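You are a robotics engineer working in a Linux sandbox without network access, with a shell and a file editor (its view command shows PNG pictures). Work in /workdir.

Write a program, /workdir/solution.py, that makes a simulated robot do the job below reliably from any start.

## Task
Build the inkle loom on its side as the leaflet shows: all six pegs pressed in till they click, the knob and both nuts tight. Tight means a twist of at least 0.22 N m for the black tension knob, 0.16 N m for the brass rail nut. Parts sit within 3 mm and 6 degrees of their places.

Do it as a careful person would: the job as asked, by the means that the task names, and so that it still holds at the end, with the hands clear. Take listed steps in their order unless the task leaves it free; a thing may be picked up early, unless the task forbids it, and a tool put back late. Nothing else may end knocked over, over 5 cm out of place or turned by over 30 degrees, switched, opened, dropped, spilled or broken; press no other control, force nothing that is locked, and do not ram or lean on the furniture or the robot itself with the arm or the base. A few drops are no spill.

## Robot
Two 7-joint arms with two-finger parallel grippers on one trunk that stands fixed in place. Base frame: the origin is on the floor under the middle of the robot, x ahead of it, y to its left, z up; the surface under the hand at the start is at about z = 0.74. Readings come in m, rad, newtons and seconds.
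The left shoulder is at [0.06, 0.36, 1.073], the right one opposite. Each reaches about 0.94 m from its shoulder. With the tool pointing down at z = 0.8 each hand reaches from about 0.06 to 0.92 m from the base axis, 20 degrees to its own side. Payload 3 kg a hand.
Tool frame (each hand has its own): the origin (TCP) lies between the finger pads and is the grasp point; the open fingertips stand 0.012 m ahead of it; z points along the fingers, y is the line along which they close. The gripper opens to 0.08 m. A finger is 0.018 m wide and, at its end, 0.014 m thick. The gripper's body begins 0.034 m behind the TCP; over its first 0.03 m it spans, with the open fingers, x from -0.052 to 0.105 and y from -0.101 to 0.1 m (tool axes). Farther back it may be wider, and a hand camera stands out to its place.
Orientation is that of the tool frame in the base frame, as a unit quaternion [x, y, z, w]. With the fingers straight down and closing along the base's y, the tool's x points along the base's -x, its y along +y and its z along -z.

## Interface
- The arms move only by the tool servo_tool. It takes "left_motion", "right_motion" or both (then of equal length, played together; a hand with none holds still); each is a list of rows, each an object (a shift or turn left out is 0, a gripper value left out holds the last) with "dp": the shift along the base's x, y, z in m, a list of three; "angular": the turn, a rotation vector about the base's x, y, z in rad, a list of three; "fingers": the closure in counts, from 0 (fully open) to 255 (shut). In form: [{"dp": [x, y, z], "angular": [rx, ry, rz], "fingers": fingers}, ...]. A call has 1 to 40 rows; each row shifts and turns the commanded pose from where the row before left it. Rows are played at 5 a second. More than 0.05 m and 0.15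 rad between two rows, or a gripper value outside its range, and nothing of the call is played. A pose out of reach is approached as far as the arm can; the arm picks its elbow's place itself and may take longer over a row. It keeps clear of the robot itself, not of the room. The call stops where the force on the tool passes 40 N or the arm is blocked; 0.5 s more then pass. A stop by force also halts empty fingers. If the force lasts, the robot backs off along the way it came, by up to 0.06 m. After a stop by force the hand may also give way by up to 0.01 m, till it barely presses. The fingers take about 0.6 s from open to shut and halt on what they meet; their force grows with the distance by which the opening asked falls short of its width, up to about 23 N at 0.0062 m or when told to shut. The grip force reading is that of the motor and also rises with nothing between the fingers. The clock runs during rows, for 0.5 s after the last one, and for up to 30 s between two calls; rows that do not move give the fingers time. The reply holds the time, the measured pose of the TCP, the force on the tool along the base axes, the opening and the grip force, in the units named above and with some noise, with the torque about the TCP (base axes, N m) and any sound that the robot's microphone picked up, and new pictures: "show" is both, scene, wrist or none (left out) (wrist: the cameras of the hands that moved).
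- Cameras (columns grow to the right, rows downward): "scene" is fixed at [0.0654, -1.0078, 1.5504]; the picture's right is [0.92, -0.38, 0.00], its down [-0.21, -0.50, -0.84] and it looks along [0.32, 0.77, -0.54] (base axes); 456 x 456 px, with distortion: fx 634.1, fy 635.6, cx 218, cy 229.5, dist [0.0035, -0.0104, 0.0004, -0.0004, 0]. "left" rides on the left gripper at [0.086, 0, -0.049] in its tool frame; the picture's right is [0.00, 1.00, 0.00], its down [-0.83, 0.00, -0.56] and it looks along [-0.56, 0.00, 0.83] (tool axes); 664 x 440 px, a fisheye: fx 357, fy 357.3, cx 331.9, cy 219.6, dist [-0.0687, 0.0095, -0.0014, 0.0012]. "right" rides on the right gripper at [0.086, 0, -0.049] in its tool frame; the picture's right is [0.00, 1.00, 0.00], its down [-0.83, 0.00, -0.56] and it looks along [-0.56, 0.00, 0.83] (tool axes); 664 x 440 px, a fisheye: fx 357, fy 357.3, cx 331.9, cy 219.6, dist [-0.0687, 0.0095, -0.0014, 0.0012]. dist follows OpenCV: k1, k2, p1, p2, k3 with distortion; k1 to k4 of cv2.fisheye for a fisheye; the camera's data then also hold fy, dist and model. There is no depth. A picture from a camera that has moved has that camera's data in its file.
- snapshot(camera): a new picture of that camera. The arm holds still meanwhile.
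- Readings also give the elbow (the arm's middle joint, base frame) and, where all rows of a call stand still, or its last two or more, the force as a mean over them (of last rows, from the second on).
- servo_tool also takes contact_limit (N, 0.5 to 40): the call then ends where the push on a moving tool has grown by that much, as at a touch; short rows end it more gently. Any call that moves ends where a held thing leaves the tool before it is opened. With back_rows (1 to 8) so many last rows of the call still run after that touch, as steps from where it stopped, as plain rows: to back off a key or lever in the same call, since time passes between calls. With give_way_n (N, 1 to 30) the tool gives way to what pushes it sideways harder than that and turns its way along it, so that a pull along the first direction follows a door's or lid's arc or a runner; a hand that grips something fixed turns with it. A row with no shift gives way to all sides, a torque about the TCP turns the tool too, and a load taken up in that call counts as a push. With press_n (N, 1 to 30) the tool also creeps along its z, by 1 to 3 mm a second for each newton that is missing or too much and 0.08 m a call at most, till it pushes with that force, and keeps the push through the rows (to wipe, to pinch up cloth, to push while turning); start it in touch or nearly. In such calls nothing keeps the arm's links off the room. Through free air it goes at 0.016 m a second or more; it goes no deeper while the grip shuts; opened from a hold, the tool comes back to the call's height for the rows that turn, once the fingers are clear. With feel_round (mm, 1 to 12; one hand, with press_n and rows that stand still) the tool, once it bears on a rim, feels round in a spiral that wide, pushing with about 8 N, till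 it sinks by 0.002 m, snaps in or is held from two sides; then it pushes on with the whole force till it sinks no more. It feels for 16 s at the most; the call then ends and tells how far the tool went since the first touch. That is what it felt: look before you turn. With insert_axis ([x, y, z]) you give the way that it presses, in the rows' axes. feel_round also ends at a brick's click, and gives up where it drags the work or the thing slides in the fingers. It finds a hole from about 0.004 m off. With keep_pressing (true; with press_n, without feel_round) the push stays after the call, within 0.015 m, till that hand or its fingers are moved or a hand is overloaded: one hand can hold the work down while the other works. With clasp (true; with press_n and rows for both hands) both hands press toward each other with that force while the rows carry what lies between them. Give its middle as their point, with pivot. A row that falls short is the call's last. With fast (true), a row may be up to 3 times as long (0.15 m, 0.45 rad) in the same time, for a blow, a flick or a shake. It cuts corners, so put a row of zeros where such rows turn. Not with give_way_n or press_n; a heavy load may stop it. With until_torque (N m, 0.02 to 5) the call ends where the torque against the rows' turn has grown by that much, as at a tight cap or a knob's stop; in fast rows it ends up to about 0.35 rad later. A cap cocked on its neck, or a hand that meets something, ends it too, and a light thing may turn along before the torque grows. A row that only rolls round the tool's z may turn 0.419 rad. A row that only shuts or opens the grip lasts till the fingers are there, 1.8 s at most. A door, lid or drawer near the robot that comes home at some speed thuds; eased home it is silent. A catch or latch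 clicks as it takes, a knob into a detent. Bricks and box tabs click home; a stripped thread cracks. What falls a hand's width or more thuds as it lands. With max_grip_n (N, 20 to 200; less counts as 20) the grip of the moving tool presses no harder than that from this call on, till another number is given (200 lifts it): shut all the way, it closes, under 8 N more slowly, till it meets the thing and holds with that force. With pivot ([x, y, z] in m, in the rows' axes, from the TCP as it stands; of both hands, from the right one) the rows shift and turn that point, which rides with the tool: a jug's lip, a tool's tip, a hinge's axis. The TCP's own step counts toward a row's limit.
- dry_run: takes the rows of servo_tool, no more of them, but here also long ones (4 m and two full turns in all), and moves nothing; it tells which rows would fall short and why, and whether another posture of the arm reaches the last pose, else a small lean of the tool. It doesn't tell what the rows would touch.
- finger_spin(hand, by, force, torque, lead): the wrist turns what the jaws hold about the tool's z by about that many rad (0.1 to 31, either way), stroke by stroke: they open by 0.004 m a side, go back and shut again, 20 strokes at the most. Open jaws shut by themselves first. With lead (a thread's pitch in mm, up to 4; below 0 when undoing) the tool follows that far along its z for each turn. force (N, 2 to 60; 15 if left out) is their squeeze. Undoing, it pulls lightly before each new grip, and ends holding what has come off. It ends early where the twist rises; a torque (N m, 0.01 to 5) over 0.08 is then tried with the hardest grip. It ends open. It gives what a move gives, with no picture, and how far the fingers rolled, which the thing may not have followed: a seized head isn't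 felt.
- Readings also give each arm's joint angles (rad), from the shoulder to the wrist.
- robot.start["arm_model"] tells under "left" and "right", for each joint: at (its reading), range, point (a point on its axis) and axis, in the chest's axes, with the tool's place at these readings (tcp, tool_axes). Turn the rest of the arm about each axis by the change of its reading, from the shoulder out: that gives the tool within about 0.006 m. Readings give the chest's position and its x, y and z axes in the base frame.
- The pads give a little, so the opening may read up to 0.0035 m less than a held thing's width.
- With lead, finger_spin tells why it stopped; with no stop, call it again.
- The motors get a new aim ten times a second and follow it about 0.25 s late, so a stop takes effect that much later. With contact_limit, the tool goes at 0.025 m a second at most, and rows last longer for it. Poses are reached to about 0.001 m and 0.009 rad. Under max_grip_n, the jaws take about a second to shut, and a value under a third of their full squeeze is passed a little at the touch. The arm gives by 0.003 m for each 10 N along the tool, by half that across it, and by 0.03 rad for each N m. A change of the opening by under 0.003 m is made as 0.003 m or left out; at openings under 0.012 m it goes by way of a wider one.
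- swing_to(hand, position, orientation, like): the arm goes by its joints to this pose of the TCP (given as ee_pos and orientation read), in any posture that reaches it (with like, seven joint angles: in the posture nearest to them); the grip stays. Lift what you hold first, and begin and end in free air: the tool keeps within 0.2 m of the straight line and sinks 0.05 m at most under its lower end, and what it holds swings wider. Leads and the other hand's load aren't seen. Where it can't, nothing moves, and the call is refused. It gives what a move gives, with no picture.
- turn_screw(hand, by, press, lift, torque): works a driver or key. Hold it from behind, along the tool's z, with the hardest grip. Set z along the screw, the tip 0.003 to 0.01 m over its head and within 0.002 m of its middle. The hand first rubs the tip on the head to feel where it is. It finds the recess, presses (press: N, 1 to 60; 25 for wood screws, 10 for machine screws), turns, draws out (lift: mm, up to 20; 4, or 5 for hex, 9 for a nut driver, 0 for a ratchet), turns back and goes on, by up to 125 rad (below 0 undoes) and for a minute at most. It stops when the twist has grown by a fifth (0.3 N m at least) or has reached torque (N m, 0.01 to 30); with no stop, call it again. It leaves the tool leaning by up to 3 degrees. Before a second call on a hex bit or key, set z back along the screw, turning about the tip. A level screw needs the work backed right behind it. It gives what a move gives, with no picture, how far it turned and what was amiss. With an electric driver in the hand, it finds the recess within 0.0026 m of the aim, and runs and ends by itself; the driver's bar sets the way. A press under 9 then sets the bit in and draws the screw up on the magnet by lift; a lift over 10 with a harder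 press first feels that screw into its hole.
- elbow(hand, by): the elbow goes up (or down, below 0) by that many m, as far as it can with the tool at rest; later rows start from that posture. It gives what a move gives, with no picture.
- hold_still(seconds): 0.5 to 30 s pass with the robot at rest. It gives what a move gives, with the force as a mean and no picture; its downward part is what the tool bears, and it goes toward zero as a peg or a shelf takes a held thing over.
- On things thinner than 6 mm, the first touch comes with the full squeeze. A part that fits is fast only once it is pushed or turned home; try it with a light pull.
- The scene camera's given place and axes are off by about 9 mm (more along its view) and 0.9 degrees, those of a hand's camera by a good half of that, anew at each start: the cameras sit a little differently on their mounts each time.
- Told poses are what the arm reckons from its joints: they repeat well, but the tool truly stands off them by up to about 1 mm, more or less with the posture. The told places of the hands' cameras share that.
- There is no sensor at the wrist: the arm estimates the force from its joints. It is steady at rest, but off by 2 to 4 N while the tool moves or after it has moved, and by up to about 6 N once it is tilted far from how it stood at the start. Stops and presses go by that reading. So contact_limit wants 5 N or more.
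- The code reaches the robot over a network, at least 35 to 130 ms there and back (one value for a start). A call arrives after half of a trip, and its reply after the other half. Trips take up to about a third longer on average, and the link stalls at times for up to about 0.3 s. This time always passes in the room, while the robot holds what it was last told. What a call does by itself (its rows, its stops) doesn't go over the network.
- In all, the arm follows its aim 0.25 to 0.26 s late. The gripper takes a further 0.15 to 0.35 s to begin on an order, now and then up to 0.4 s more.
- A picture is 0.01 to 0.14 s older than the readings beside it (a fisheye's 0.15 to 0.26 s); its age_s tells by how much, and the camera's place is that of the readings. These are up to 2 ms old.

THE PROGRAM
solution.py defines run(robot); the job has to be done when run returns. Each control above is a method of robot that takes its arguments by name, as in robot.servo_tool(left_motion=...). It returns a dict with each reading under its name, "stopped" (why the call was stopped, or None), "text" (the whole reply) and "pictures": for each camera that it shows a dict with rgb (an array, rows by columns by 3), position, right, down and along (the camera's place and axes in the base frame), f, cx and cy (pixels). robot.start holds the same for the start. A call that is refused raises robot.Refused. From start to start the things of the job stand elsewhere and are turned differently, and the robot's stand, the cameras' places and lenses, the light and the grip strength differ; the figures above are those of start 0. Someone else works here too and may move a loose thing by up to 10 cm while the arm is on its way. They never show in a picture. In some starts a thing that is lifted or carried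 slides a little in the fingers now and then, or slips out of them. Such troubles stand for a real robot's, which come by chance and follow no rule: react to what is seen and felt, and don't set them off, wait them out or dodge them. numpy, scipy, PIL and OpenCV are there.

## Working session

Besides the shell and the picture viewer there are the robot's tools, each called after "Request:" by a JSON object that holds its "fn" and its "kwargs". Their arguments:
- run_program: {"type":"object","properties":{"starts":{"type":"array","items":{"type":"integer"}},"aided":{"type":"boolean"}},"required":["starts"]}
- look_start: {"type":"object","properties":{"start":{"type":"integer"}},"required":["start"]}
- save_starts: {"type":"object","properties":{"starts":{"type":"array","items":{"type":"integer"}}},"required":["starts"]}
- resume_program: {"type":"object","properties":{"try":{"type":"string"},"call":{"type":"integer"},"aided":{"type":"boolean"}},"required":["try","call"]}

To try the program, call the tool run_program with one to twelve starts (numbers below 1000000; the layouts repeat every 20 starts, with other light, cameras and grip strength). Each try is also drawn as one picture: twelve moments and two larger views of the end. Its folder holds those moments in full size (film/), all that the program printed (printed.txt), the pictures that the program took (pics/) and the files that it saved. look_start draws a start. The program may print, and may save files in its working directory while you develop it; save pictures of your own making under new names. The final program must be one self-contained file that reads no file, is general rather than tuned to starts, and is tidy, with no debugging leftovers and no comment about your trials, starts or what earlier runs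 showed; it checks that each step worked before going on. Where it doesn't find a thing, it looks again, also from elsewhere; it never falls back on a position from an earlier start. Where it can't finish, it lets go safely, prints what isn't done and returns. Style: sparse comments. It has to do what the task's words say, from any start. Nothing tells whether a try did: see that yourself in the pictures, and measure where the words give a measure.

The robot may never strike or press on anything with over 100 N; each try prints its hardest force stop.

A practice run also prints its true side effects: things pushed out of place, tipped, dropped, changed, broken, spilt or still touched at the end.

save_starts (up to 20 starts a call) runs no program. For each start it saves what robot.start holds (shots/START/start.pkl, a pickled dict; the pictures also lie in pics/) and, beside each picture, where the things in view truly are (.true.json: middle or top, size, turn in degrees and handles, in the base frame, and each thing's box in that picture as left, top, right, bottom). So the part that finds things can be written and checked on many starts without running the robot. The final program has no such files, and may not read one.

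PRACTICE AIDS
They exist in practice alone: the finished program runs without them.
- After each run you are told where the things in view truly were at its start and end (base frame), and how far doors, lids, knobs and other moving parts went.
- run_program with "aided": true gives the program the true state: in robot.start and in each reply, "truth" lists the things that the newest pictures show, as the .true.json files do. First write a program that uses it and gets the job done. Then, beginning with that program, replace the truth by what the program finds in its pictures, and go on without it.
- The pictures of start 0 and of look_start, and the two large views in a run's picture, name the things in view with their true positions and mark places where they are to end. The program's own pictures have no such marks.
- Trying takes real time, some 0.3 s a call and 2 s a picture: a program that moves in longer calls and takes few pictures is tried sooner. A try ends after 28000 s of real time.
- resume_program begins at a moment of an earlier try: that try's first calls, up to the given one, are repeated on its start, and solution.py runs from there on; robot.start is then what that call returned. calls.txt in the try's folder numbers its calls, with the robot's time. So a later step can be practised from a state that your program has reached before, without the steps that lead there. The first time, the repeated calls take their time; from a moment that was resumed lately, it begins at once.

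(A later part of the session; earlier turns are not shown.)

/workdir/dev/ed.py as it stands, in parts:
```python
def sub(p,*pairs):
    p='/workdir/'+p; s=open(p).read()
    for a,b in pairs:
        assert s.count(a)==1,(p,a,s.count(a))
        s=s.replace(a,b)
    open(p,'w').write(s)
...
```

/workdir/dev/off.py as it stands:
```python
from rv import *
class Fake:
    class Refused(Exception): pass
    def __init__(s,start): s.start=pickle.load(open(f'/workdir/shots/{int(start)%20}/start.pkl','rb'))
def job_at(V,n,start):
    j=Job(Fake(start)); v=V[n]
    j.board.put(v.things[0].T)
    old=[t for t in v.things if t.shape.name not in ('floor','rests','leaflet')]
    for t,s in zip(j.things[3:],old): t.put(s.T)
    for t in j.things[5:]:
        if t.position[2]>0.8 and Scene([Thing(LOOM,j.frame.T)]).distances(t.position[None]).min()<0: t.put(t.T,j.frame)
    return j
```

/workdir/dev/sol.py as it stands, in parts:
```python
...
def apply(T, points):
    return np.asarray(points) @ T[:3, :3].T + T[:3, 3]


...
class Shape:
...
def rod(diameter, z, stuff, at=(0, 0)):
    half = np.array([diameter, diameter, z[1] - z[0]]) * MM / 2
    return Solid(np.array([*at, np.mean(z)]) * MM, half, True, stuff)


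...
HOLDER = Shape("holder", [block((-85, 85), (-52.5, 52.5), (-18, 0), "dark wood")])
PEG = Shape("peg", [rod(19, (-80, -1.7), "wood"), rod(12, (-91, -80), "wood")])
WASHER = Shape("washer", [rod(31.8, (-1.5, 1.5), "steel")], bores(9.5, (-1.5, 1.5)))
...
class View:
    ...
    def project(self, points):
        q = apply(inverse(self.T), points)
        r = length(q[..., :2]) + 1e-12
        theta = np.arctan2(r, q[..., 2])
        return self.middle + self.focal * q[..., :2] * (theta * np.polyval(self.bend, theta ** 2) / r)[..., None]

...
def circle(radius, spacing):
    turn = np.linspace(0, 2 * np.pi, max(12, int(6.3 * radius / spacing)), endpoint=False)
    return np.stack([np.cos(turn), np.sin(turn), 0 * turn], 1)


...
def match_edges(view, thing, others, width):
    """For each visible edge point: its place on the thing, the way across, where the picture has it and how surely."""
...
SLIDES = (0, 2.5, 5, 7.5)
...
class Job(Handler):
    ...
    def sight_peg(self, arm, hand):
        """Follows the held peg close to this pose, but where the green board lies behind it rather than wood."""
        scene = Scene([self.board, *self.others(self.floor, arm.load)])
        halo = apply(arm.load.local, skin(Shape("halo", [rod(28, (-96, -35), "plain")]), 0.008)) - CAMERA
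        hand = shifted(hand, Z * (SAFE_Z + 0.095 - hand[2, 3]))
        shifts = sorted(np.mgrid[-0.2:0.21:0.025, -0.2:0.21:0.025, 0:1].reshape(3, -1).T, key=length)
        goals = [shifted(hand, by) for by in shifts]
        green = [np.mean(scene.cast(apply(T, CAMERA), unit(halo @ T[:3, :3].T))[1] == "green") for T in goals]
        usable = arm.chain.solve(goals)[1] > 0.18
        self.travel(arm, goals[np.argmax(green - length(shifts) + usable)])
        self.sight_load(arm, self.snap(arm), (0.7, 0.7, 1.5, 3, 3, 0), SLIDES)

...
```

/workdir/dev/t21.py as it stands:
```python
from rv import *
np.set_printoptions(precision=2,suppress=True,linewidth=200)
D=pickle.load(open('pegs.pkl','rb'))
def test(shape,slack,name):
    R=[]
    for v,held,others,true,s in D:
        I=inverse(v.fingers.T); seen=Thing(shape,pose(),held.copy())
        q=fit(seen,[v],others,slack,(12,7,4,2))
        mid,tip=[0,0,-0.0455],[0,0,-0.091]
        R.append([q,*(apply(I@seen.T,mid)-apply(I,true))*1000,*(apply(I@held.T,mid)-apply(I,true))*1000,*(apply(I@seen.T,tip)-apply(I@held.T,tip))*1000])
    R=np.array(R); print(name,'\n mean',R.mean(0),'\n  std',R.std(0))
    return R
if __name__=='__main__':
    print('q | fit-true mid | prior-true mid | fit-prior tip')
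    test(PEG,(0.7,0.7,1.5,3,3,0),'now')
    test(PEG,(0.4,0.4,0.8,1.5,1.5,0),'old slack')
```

```bash
cd /workdir/dev; cat > t22.py <<'EOF'
from t21 import *
ims=[]
for k in (14,19,62,63):
    v,held,others,true,s=D[k]
    im=cv2.resize(bgr(v,0.8)[170:430,280:400],None,fx=3.4,fy=3.4,interpolation=cv2.INTER_CUBIC)
    local,n,seen,w,kind=match_edges(v,held,others,4)
    for u in (v.project(apply(held.T,local))-[280,170]+0.5)*3.4-0.5: cv2.circle(im,(int(u[0]*16),int(u[1]*16)),14,(0,0,255),-1,cv2.LINE_AA,4)
    ims.append(im)
cv2.imwrite('a.png',np.hstack(ims))
EOF
python3 t22.py
```

```text
(no output)
```

View /workdir/dev/a.png

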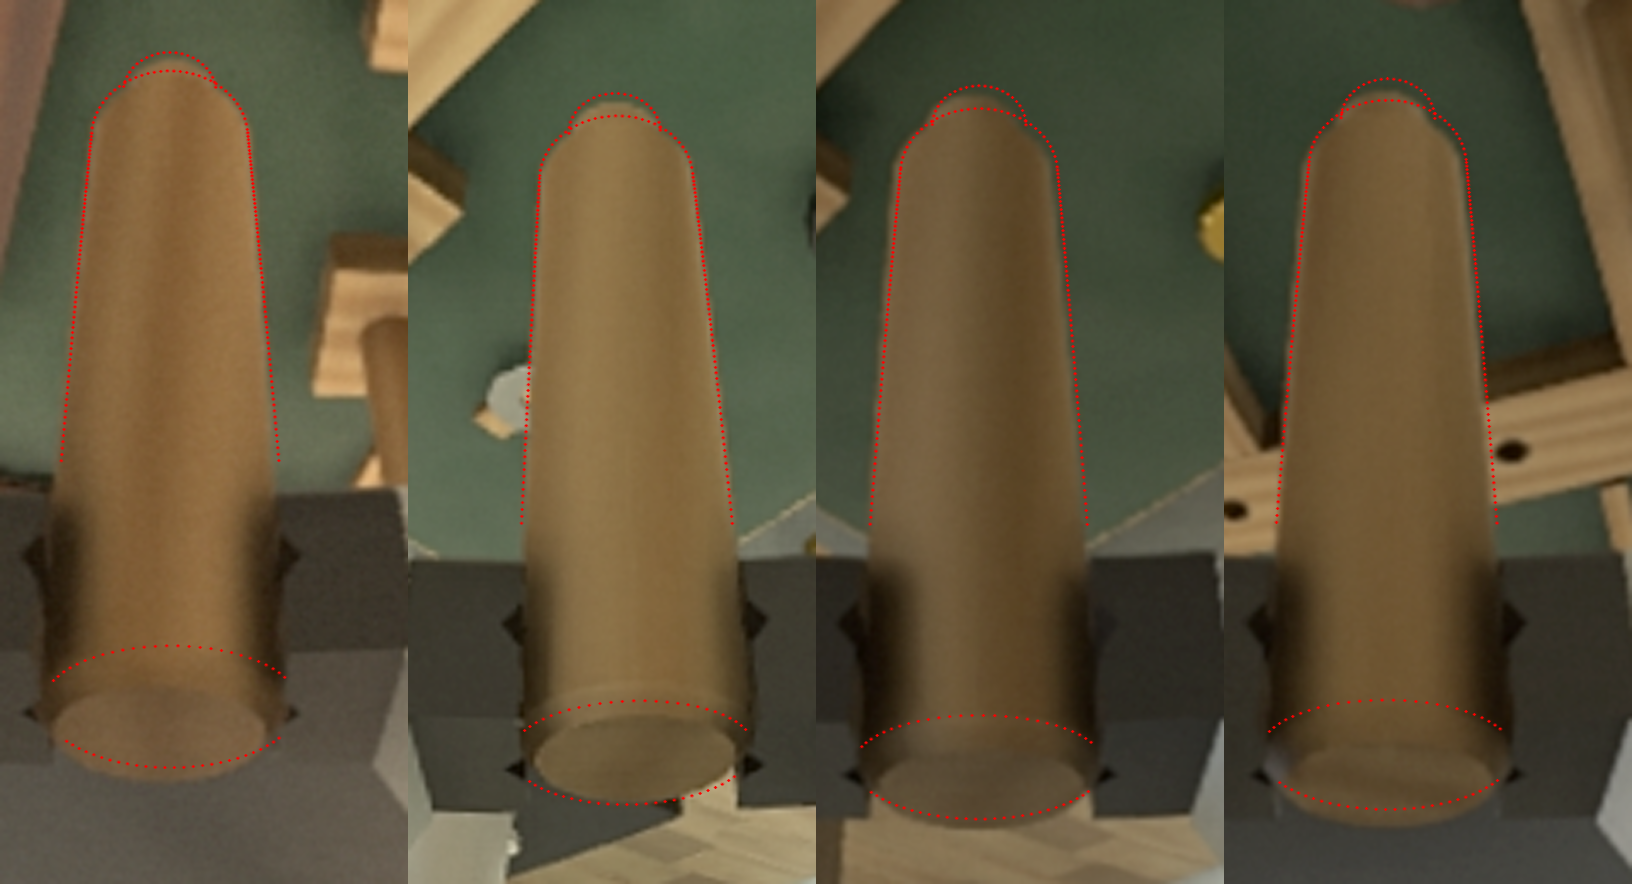

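```bash
cd /workdir/dev; cat > t22.py <<'EOF'
from t21 import *
for z,d in ((-89,12),(-88,12),(-87,12),(-89,11)):
    test(Shape('peg',[rod(19,(-80,-1.7),'wood'),rod(d,(z,-80),'wood'),rod(7,(-91,z),'plain')]),(0.5,0.5,1,2.5,2.5,0),(z,d))
EOF
python3 t22.py
```

```text
(-89, 12) 
 mean [ 0.62  0.05  0.05 -0.15  0.12  0.05  0.24 -0.03 -0.08 -0.39] 
  std [0.08 0.71 0.7  0.68 0.79 0.47 0.74 0.51 0.57 0.43]
(-88, 12) 
 mean [ 0.59  0.19  0.05  0.05  0.12  0.05  0.24  0.38 -0.08 -0.19] 
  std [0.08 0.71 0.7  0.72 0.79 0.47 0.74 0.55 0.57 0.45]
(-87, 12) 
 mean [ 0.57  0.39  0.05  0.31  0.12  0.05  0.24  0.91 -0.09  0.06] 
  std [0.08 0.72 0.7  0.74 0.79 0.47 0.74 0.58 0.57 0.46]
(-89, 11) 
 mean [ 0.59  0.18  0.05  0.03  0.12  0.05  0.24  0.37 -0.08 -0.21] 
  std [0.08 0.71 0.7  0.72 0.79 0.47 0.74 0.56 0.57 0.46]
```

```bash
cd /workdir; cat > dev/e1.py <<'EOF'
from ed import *
sub('src/2_shapes.py',('''rod(12, (-91, -80), "wood")])''','''rod(12, (-88.8, -80), "wood"), rod(7, (-91, -88.8), "plain")])'''))
sub('src/7_job.py',("(0.7, 0.7, 1.5, 3, 3, 0), SLIDES","(0.5, 0.5, 1, 2.5, 2.5, 0), SLIDES"))
EOF
cd dev; python3 e1.py; cd ..; ./build.sh; python3 -c "
import sys; sys.path.insert(0,'dev'); import sol"; awk 'length>120' dev/sol.py; cp dev/stub.py solution.py; dev/lg.sh 31 108 '^press_in peg \\(-35, 82' 175 | grep -v "recognise\|fit frame\|examine\|match\|fit holder" | head -120
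```

```text
press_in peg (-35, 82) #491p58
 fetch peg (-35, 82) #491p58
  find peg #491p58
  make_room peg #506p60
   slide #506p60
     #533 left [391.4 185.9 843. ] F [-1.3, 1.7, 1.0] Tz -0.18 w 0.0187 
     #534 right [ 387.2 -134.6 844.2] F [-0.9, 1.5, 0.0] Tz -0.06 w 0.0187 
    find_plate frame #537p62
  find peg #547p63
  pick peg right yaw-0.09 pitch0.00 lean-1.57 local[-68. -0. 4.] m-0.37 #561p65
   fit peg q0.58 moved [-0.3 -0.2 0.1] turn [ 0. 0.4 -0.1] err[0.7 0.1 0.1] tilt 90.4/90 p67
    #590 right [624.8 -97.2 753.4] F [-0.6, 1.9, 0.3] Tz -0.02 w 0.0174 
    #591 right [625.3 -97.3 775.2] F [-1.4, 1.0, 0.2] Tz -0.04 w 0.0 row 5: the held thing left the tool
   TROUBLE the peg slipped out of the fingers [#591 p67]
recover peg (-35, 82) #591p67
 find_plate frame #591p67
 count_pegs #600p68
  find_plate holder #600p68
  fit peg q0.02 moved [ 0.3 0.1 -0.1] turn [-0.1 -0. 0. ] err[-89.5 136.9 41.3] tilt 0.1/90 p71
  fit peg q0.02 moved [0.3 0. 0.1] turn [-0.1 -0.1 0. ] err[-29.5 136.4 41.4] tilt 0.2/90 p71
  fit peg q0.01 moved [ 0.2 -0.2 0. ] turn [ 0.1 -0.1 -0. ] err[-89.2 191.8 41.4] tilt 0.1/90 p71
  fit peg q0.02 moved [0.4 0. 0. ] turn [ 0. -0.1 -0. ] err[ 30.7 136. 41.4] tilt 0.1/90 p71
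  fit peg q0.02 moved [ 0.3 0.3 -0. ] turn [ 0.3 0.1 -0. ] err[-29.2 191.9 41.3] tilt 0.3/90 p71
  fit peg q0.02 moved [ 0.2 0.2 -0. ] turn [ 0.1 -0.1 -0. ] err[ 30.9 191.1 41.3] tilt 0.1/90 p71
  find peg #615p71
    -> False
    -> False
  find peg #679p82
    -> False
press_in peg (-35, 82) #711p87
 fetch peg (-35, 82) #711p87
  find peg #711p87
  pick peg right yaw-0.08 pitch0.00 lean-1.57 local[-68. 0. 4.] m-0.31 #726p89
   fit peg q0.31 moved [ 0.3 -0.5 0.3] turn [0. 0.3 0.1] err[-25.4 60.2 0.5] tilt 90.3/90 p91
   TROUBLE the peg is not where it was [#740 p91]
recover peg (-35, 82) #740p91
 find_plate frame #740p91
 count_pegs #749p92
  find_plate holder #749p92
  fit peg q0.02 moved [0.7 0. 0. ] turn [-0.1 -0.1 0. ] err[-89.1 136.8 41.2] tilt 0.1/90 p95
  fit peg q0.02 moved [ 0.3 -0.1 0. ]  err[-29.6 136.3 41.3] tilt 0.1/90 p95
  fit peg q0.01 moved [-0.4 -0.2 -0. ] turn [ 0.1 0. -0. ] err[-89.8 191.8 41.2] tilt 0.1/90 p95
  fit peg q0.02 moved [ 0. 0. -0.] turn [ 0.1 0. -0. ] err[ 30.1 136. 41.2] tilt 0.1/90 p95
  fit peg q0.02 moved [ 0.3 0.1 -0.1] turn [ 0.3 -0.1 -0. ] err[-29.1 191.8 41.2] tilt 0.3/90 p95
  fit peg q0.02 moved [ 0.2 -0.1 -0. ] turn [-0. -0.1 0. ] err[ 30.8 190.8 41.2] tilt 0.1/90 p95
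  find peg #764p95
    -> False
    -> False
    -> False
  find peg #846p108
    -> False
    -> False
press_in peg (-35, 82) #901p116
 fetch peg (-35, 82) #901p116
  find peg #901p116
  pick peg right yaw0.57 pitch0.25 lean-1.32 local[-67.2 -0. -11.5] m-0.20 #916p118
   fit peg q0.65 moved [ 0.5 -0.1 -0.5] turn [-0.2 0.3 -0.1] err[ 0. 0.9 -0.3] tilt 90.4/90 p120
    #937 right [ 654.3 -173.4 755.1] F [-2.9, 0.4, 0.8] Tz 0.02 w 0.0176 
  lay right (-35, 82) #938p120
   set_down right #938p120
     #944 right [ 464.5 -206.9 764.5] F [-2.2, 1.5, 0.1] Tz 0.06 w 0.0178 row 7: touch
  find peg #947p120
  pick peg right yaw1.57 pitch0.25 lean-1.32 local[-66.9 0. -12.9] m0.13 #959p122
   fit peg q0.65 moved [ 0.4 2.3 -5.8] turn [-0.4 -0. 0.2] err[-0.8 1. 0.2] tilt 90.4/90 p124
    #985 right [ 462. -206.2 764.3] F [-1.8, 0.6, 3.2] Tz 0.12 w 0.0178 
  lay right (-35, 82) #986p124
   set_down right #986p124
     #989 right [ 484.8 -200. 914.1] F [0.0, 1.6, -0.1] Tz -0.1 w 0.0 row 23: the held thing left the tool heard: thud
    TROUBLE the peg slipped out of the fingers [#989 p124]
recover peg (-35, 82) #989p124
 find_plate frame #989p124
 count_pegs #998p125
  find_plate holder #998p125
  fit peg q0.02 moved [ 0.6 -0. 0.1] turn [-0. 0.1 -0. ] err[-89.2 137.1 41.5] tilt 0.1/90 p128
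  fit peg q0.02 moved [ 0.5 0.1 -0. ] turn [-0.2 -0.2 0. ] err[-29.1 136.5 41.4] tilt 0.3/90 p128
  fit peg q0.01 moved [-0.2 -0.2 -0. ] turn [0.1 0. 0. ] err[-89.4 192. 41.4] tilt 0.1/90 p128
  fit peg q0.02 moved [ 0.2 0.2 -0. ] turn [ 0.1 -0. -0. ] err[ 30.5 136.4 41.4] tilt 0.1/90 p128
```

```bash
cd /workdir/dev; cat mk_lay.py; cat t19.py | head -60; cat drops.py; python3 drops.py 2>&1 | tail -40
```

```text
import glob,pickle,re,numpy as np
out={}
for f in sorted(glob.glob('/workdir/runs/02[1-7]_start*/views.pkl')):
    s=int(re.search(r'start(\d+)',f).group(1)); d=pickle.load(open(f,'rb'))
    V=d['views']
    # first pose of each thing at which it is held or examined
    first=[v for v in V if any(h for n,T,h in v['things'])]
    if not first: continue
    i=V.index(first[0]) if False else [k for k,v in enumerate(V) if v is first[0]][0]
    base=V[i-1]['things']; names=[n for n,T,h in base]
    if 'rests' not in names: continue
    things=[[n,T] for n,T,h in base]
    for k,(n,T) in enumerate(things):
        if n in('washer','sleeve','knob','nut','rail'):
            for a,b in zip(V,V[1:]):
                if length:=np.linalg.norm(b['things'][k][1][:3,3]-T[:3,3])>0.03 or b['things'][k][2]:
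                    things[k][1]=a['things'][k][1]; break
    out[s%20]=things
print(sorted(out)); pickle.dump(out,open('/workdir/data/layouts.pkl','wb'))
from off import *
V=load(29,1014)
for n in range(28,40):
    v=V[n]; p=v.held[0]; c=apply(p.T,[0,0,-0.0455])
    t=min([x for x in v.truth if x['name']=='warp peg'],key=lambda x:length(c-x['centre']))
    f=[x for x in v.truth if x['name']=='loom frame'][0]
    fr=named(v,'frame')[0]
    print(n,'tcp',(v.fingers.position*1000).round(1),'est c',(c*1000).round(1),'tip',(apply(p.T,[0,0,-0.091])*1000).round(1),'true',t['centre'],t['tilt'],t['yaw'],'hole',(apply(fr.T,[-0.035,0.082,0])*1000).round(1)[:2])
ims=[]
for n in (28,29,30,33,36,39):
    v=V[n]; im=bgr(v,0.8)[130:420,270:400]
    im2=over(v,names=['peg'])[130:420,270:400]; ims+=[im,im2]
grid(ims[:8],4,'a.png',2.3)
import re,sys,glob
for f in sorted(glob.glob('/workdir/runs/*/log.txt')):
    L=open(f).read().split('\n')
    for i,l in enumerate(L):
        m=re.search(r'TROUBLE the (\w+) (slipped|is not where)',l)
        if m and m[1] not in ('frame','holder'):
            nxt=[x.strip() for x in L[i+1:i+140] if re.search(r'recognise %s q0\.[3-9]'%m[1],x)]
            res=[x.strip() for x in L[i+1:i+220] if 'TROUBLE' in x or re.match(r' *pick ',x)]
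            p=re.search(r'\[ *\S+ +\S+ +\S+ *\]',L[i-1])
            print(f.split('/')[-2],m[1],m[2][:4],re.sub(' +',' ',p[0]) if p and m[2]=='slipped' else '','->',re.sub(r' +',' ',re.sub(r'err\[.*?\]','',nxt[0][10:])) if nxt else '','|',res[0][:32] if res else '')
020_start4 knob is n  ->  | 
021_start11 knob is n  -> knob q0.55 [ 498.7 -499.4 750.2] tilt 0.0/0 | pick knob right yaw-1.57 pitch0.
021_start16 sleeve slip [ 584.8 -337.9 843.7] -> sleeve q0.73 [ 584.5 -340.6 784.8] tilt 0.0/0 | pick sleeve right yaw0.00 pitch0
021_start16 nut slip [ 637.3 -365.1 908.9] -> nut q0.81 [ 627. -362. 762.6] tilt 56.4/57 | pick nut right yaw-0.11 pitch-0.
021_start4 knob is n  -> knob q0.53 [ 631.3 -147.3 761.8] tilt 0.0/0 | pick knob left yaw-2.88 pitch0.0
021_start8 knob is n  -> knob q0.52 [ 340.8 -279.5 761.5] tilt 0.0/0 | pick knob left yaw0.00 pitch0.00
022_start15 rail slip [287.8 102.2 791.4] ->  | pick rail right yaw1.53 pitch-0.
023_start12 sleeve slip [ 572.8 -263.8 959.8] -> sleeve q0.69 [ 599.6 -305.6 784.3] tilt 0.0/0 | pick sleeve right yaw0.26 pitch0
023_start12 nut slip [ 419.4 -318.4 796.7] -> nut q0.73 [ 419.2 -316.6 761.4] tilt 0.0/0 | pick nut right yaw-2.88 pitch0.0
023_start12 nut slip [ 419.3 -316.1 788.8] -> nut q0.73 [ 420.3 -315.3 761.4] tilt 0.0/0 | pick nut right yaw-2.88 pitch0.0
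023_start12 nut slip [ 497.1 -276.3 910.9] ->  | 
023_start3 washer slip [502.5 204.6 873.1] ->  | TROUBLE the washer is not in sig
025_start12 knob is n  -> knob q0.58 [ 464.6 -359.5 760.5] tilt 0.0/0 | pick knob right yaw-1.57 pitch0.
025_start12 nut slip [ 581.5 -185.5 910.3] -> nut q0.75 [ 574.9 -239.9 760.8] tilt 0.0/0 | TROUBLE the fingers can't get at
025_start15 peg slip [546.2 97.8 979.7] -> peg q0.54 [647.4 192.8 748.6] tilt 101.8/102 | pick peg left yaw-2.36 pitch-0.0
025_start25 nut is n  -> nut q0.80 [ 555. -123.3 760.8] tilt 0.0/0 | pick nut left yaw2.09 pitch0.00 
025_start27 knob slip [ 486.2 -183. 795.9] -> knob q0.56 [ 485.9 -183.5 761.2] tilt 0.0/0 | pick knob right yaw-1.05 pitch0.
025_start27 knob is n  -> knob q0.54 [ 442.7 -115.6 761.4] tilt 0.0/0 | TROUBLE the fingers can't get at
025_start3 nut slip [ 397.7 -223.6 789.6] -> nut q0.78 [ 397.5 -223.8 761. ] tilt 0.0/0 | pick nut right yaw-0.79 pitch0.0
025_start3 nut slip [ 479.6 -158.6 804.2] -> nut q0.72 [ 465.7 -149.5 754.6] tilt 180.0/180 | pick nut right yaw2.09 pitch-0.4
027_start12 washer slip [ 522.1 -179.8 825.2] ->  | pick sleeve right yaw0.00 pitch0
027_start12 nut slip [ 504.6 -274.1 910.3] -> nut q0.76 [ 456. -296. 760.9] tilt 0.0/0 | pick nut right yaw-1.31 pitch0.0
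027_start15 rail slip [285.7 61.3 900.8] ->  | pick rail right yaw1.54 pitch-0.
027_start15 nut is n  -> nut q0.72 [ 455.9 -217.2 760.7] tilt 0.0/0 | pick nut left yaw0.00 pitch0.00 
027_start27 washer slip [504.6 191.8 827.4] ->  | pick sleeve right yaw0.00 pitch0
027_start31 knob is n  -> knob q0.54 [ 535.1 -261.2 762.1] tilt 0.0/0 | pick knob right yaw1.83 pitch-0.
027_start9 knob is n  -> knob q0.55 [ 376.3 -486.8 751.3] tilt 0.0/0 | pick knob right yaw-0.79 pitch0.
027_start9 knob slip [ 376.4 -486.1 870. ] -> knob q0.51 [ 368.7 -485.9 751.2] tilt 0.0/0 | pick knob right yaw2.09 pitch-0.
029_start1008 washer slip [ 363.9 -224.3 779.8] -> washer q0.55 [ 369.3 -233.4 758. ] tilt 23.2/23 | TROUBLE the fingers can't get at
029_start1012 knob slip [ 493.7 -272.8 858.8] -> knob q0.51 [ 492.9 -269.1 760.6] tilt 0.0/0 | pick knob right yaw1.57 pitch0.0
029_start1013 nut is n  -> nut q0.76 [ 596.5 -355.7 761.5] tilt 0.0/0 | pick nut right yaw0.00 pitch0.00
029_start1016 peg is n  ->  | pick peg left yaw3.14 pitch-0.00
029_start1016 peg is n  ->  | pick peg left yaw3.14 pitch-0.00
029_start1017 rail slip [415.3 -47.6 907.3] ->  | TROUBLE the fingers can't get at
029_start1019 knob is n  -> knob q0.51 [ 553.5 -458.5 751.1] tilt 0.0/0 | pick knob right yaw2.62 pitch0.0
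031_start108 peg slip [473.6 158. 983.3] -> peg q0.51 [473.3 113.5 759.5] tilt 90.0/90 | pick peg right yaw0.79 pitch0.00
031_start108 peg slip [589. -89.3 989.3] -> peg q0.41 [588.7 -91.1 757.9] tilt 90.0/90 | pick peg left yaw3.14 pitch-0.01
031_start108 peg slip [625.3 -97.3 775.2] -> peg q0.36 [468.6 159.2 764. ] tilt 90.0/90 | pick peg right yaw-0.08 pitch0.0
031_start108 peg is n  -> peg q0.38 [468.7 158.6 763.6] tilt 90.0/90 | pick peg right yaw0.57 pitch0.25
031_start108 peg slip [ 484.8 -200. 914.1] -> peg q0.64 [ 452.8 -219.8 760.8] tilt 100.1/90 | pick peg left yaw-2.89 pitch0.78
```

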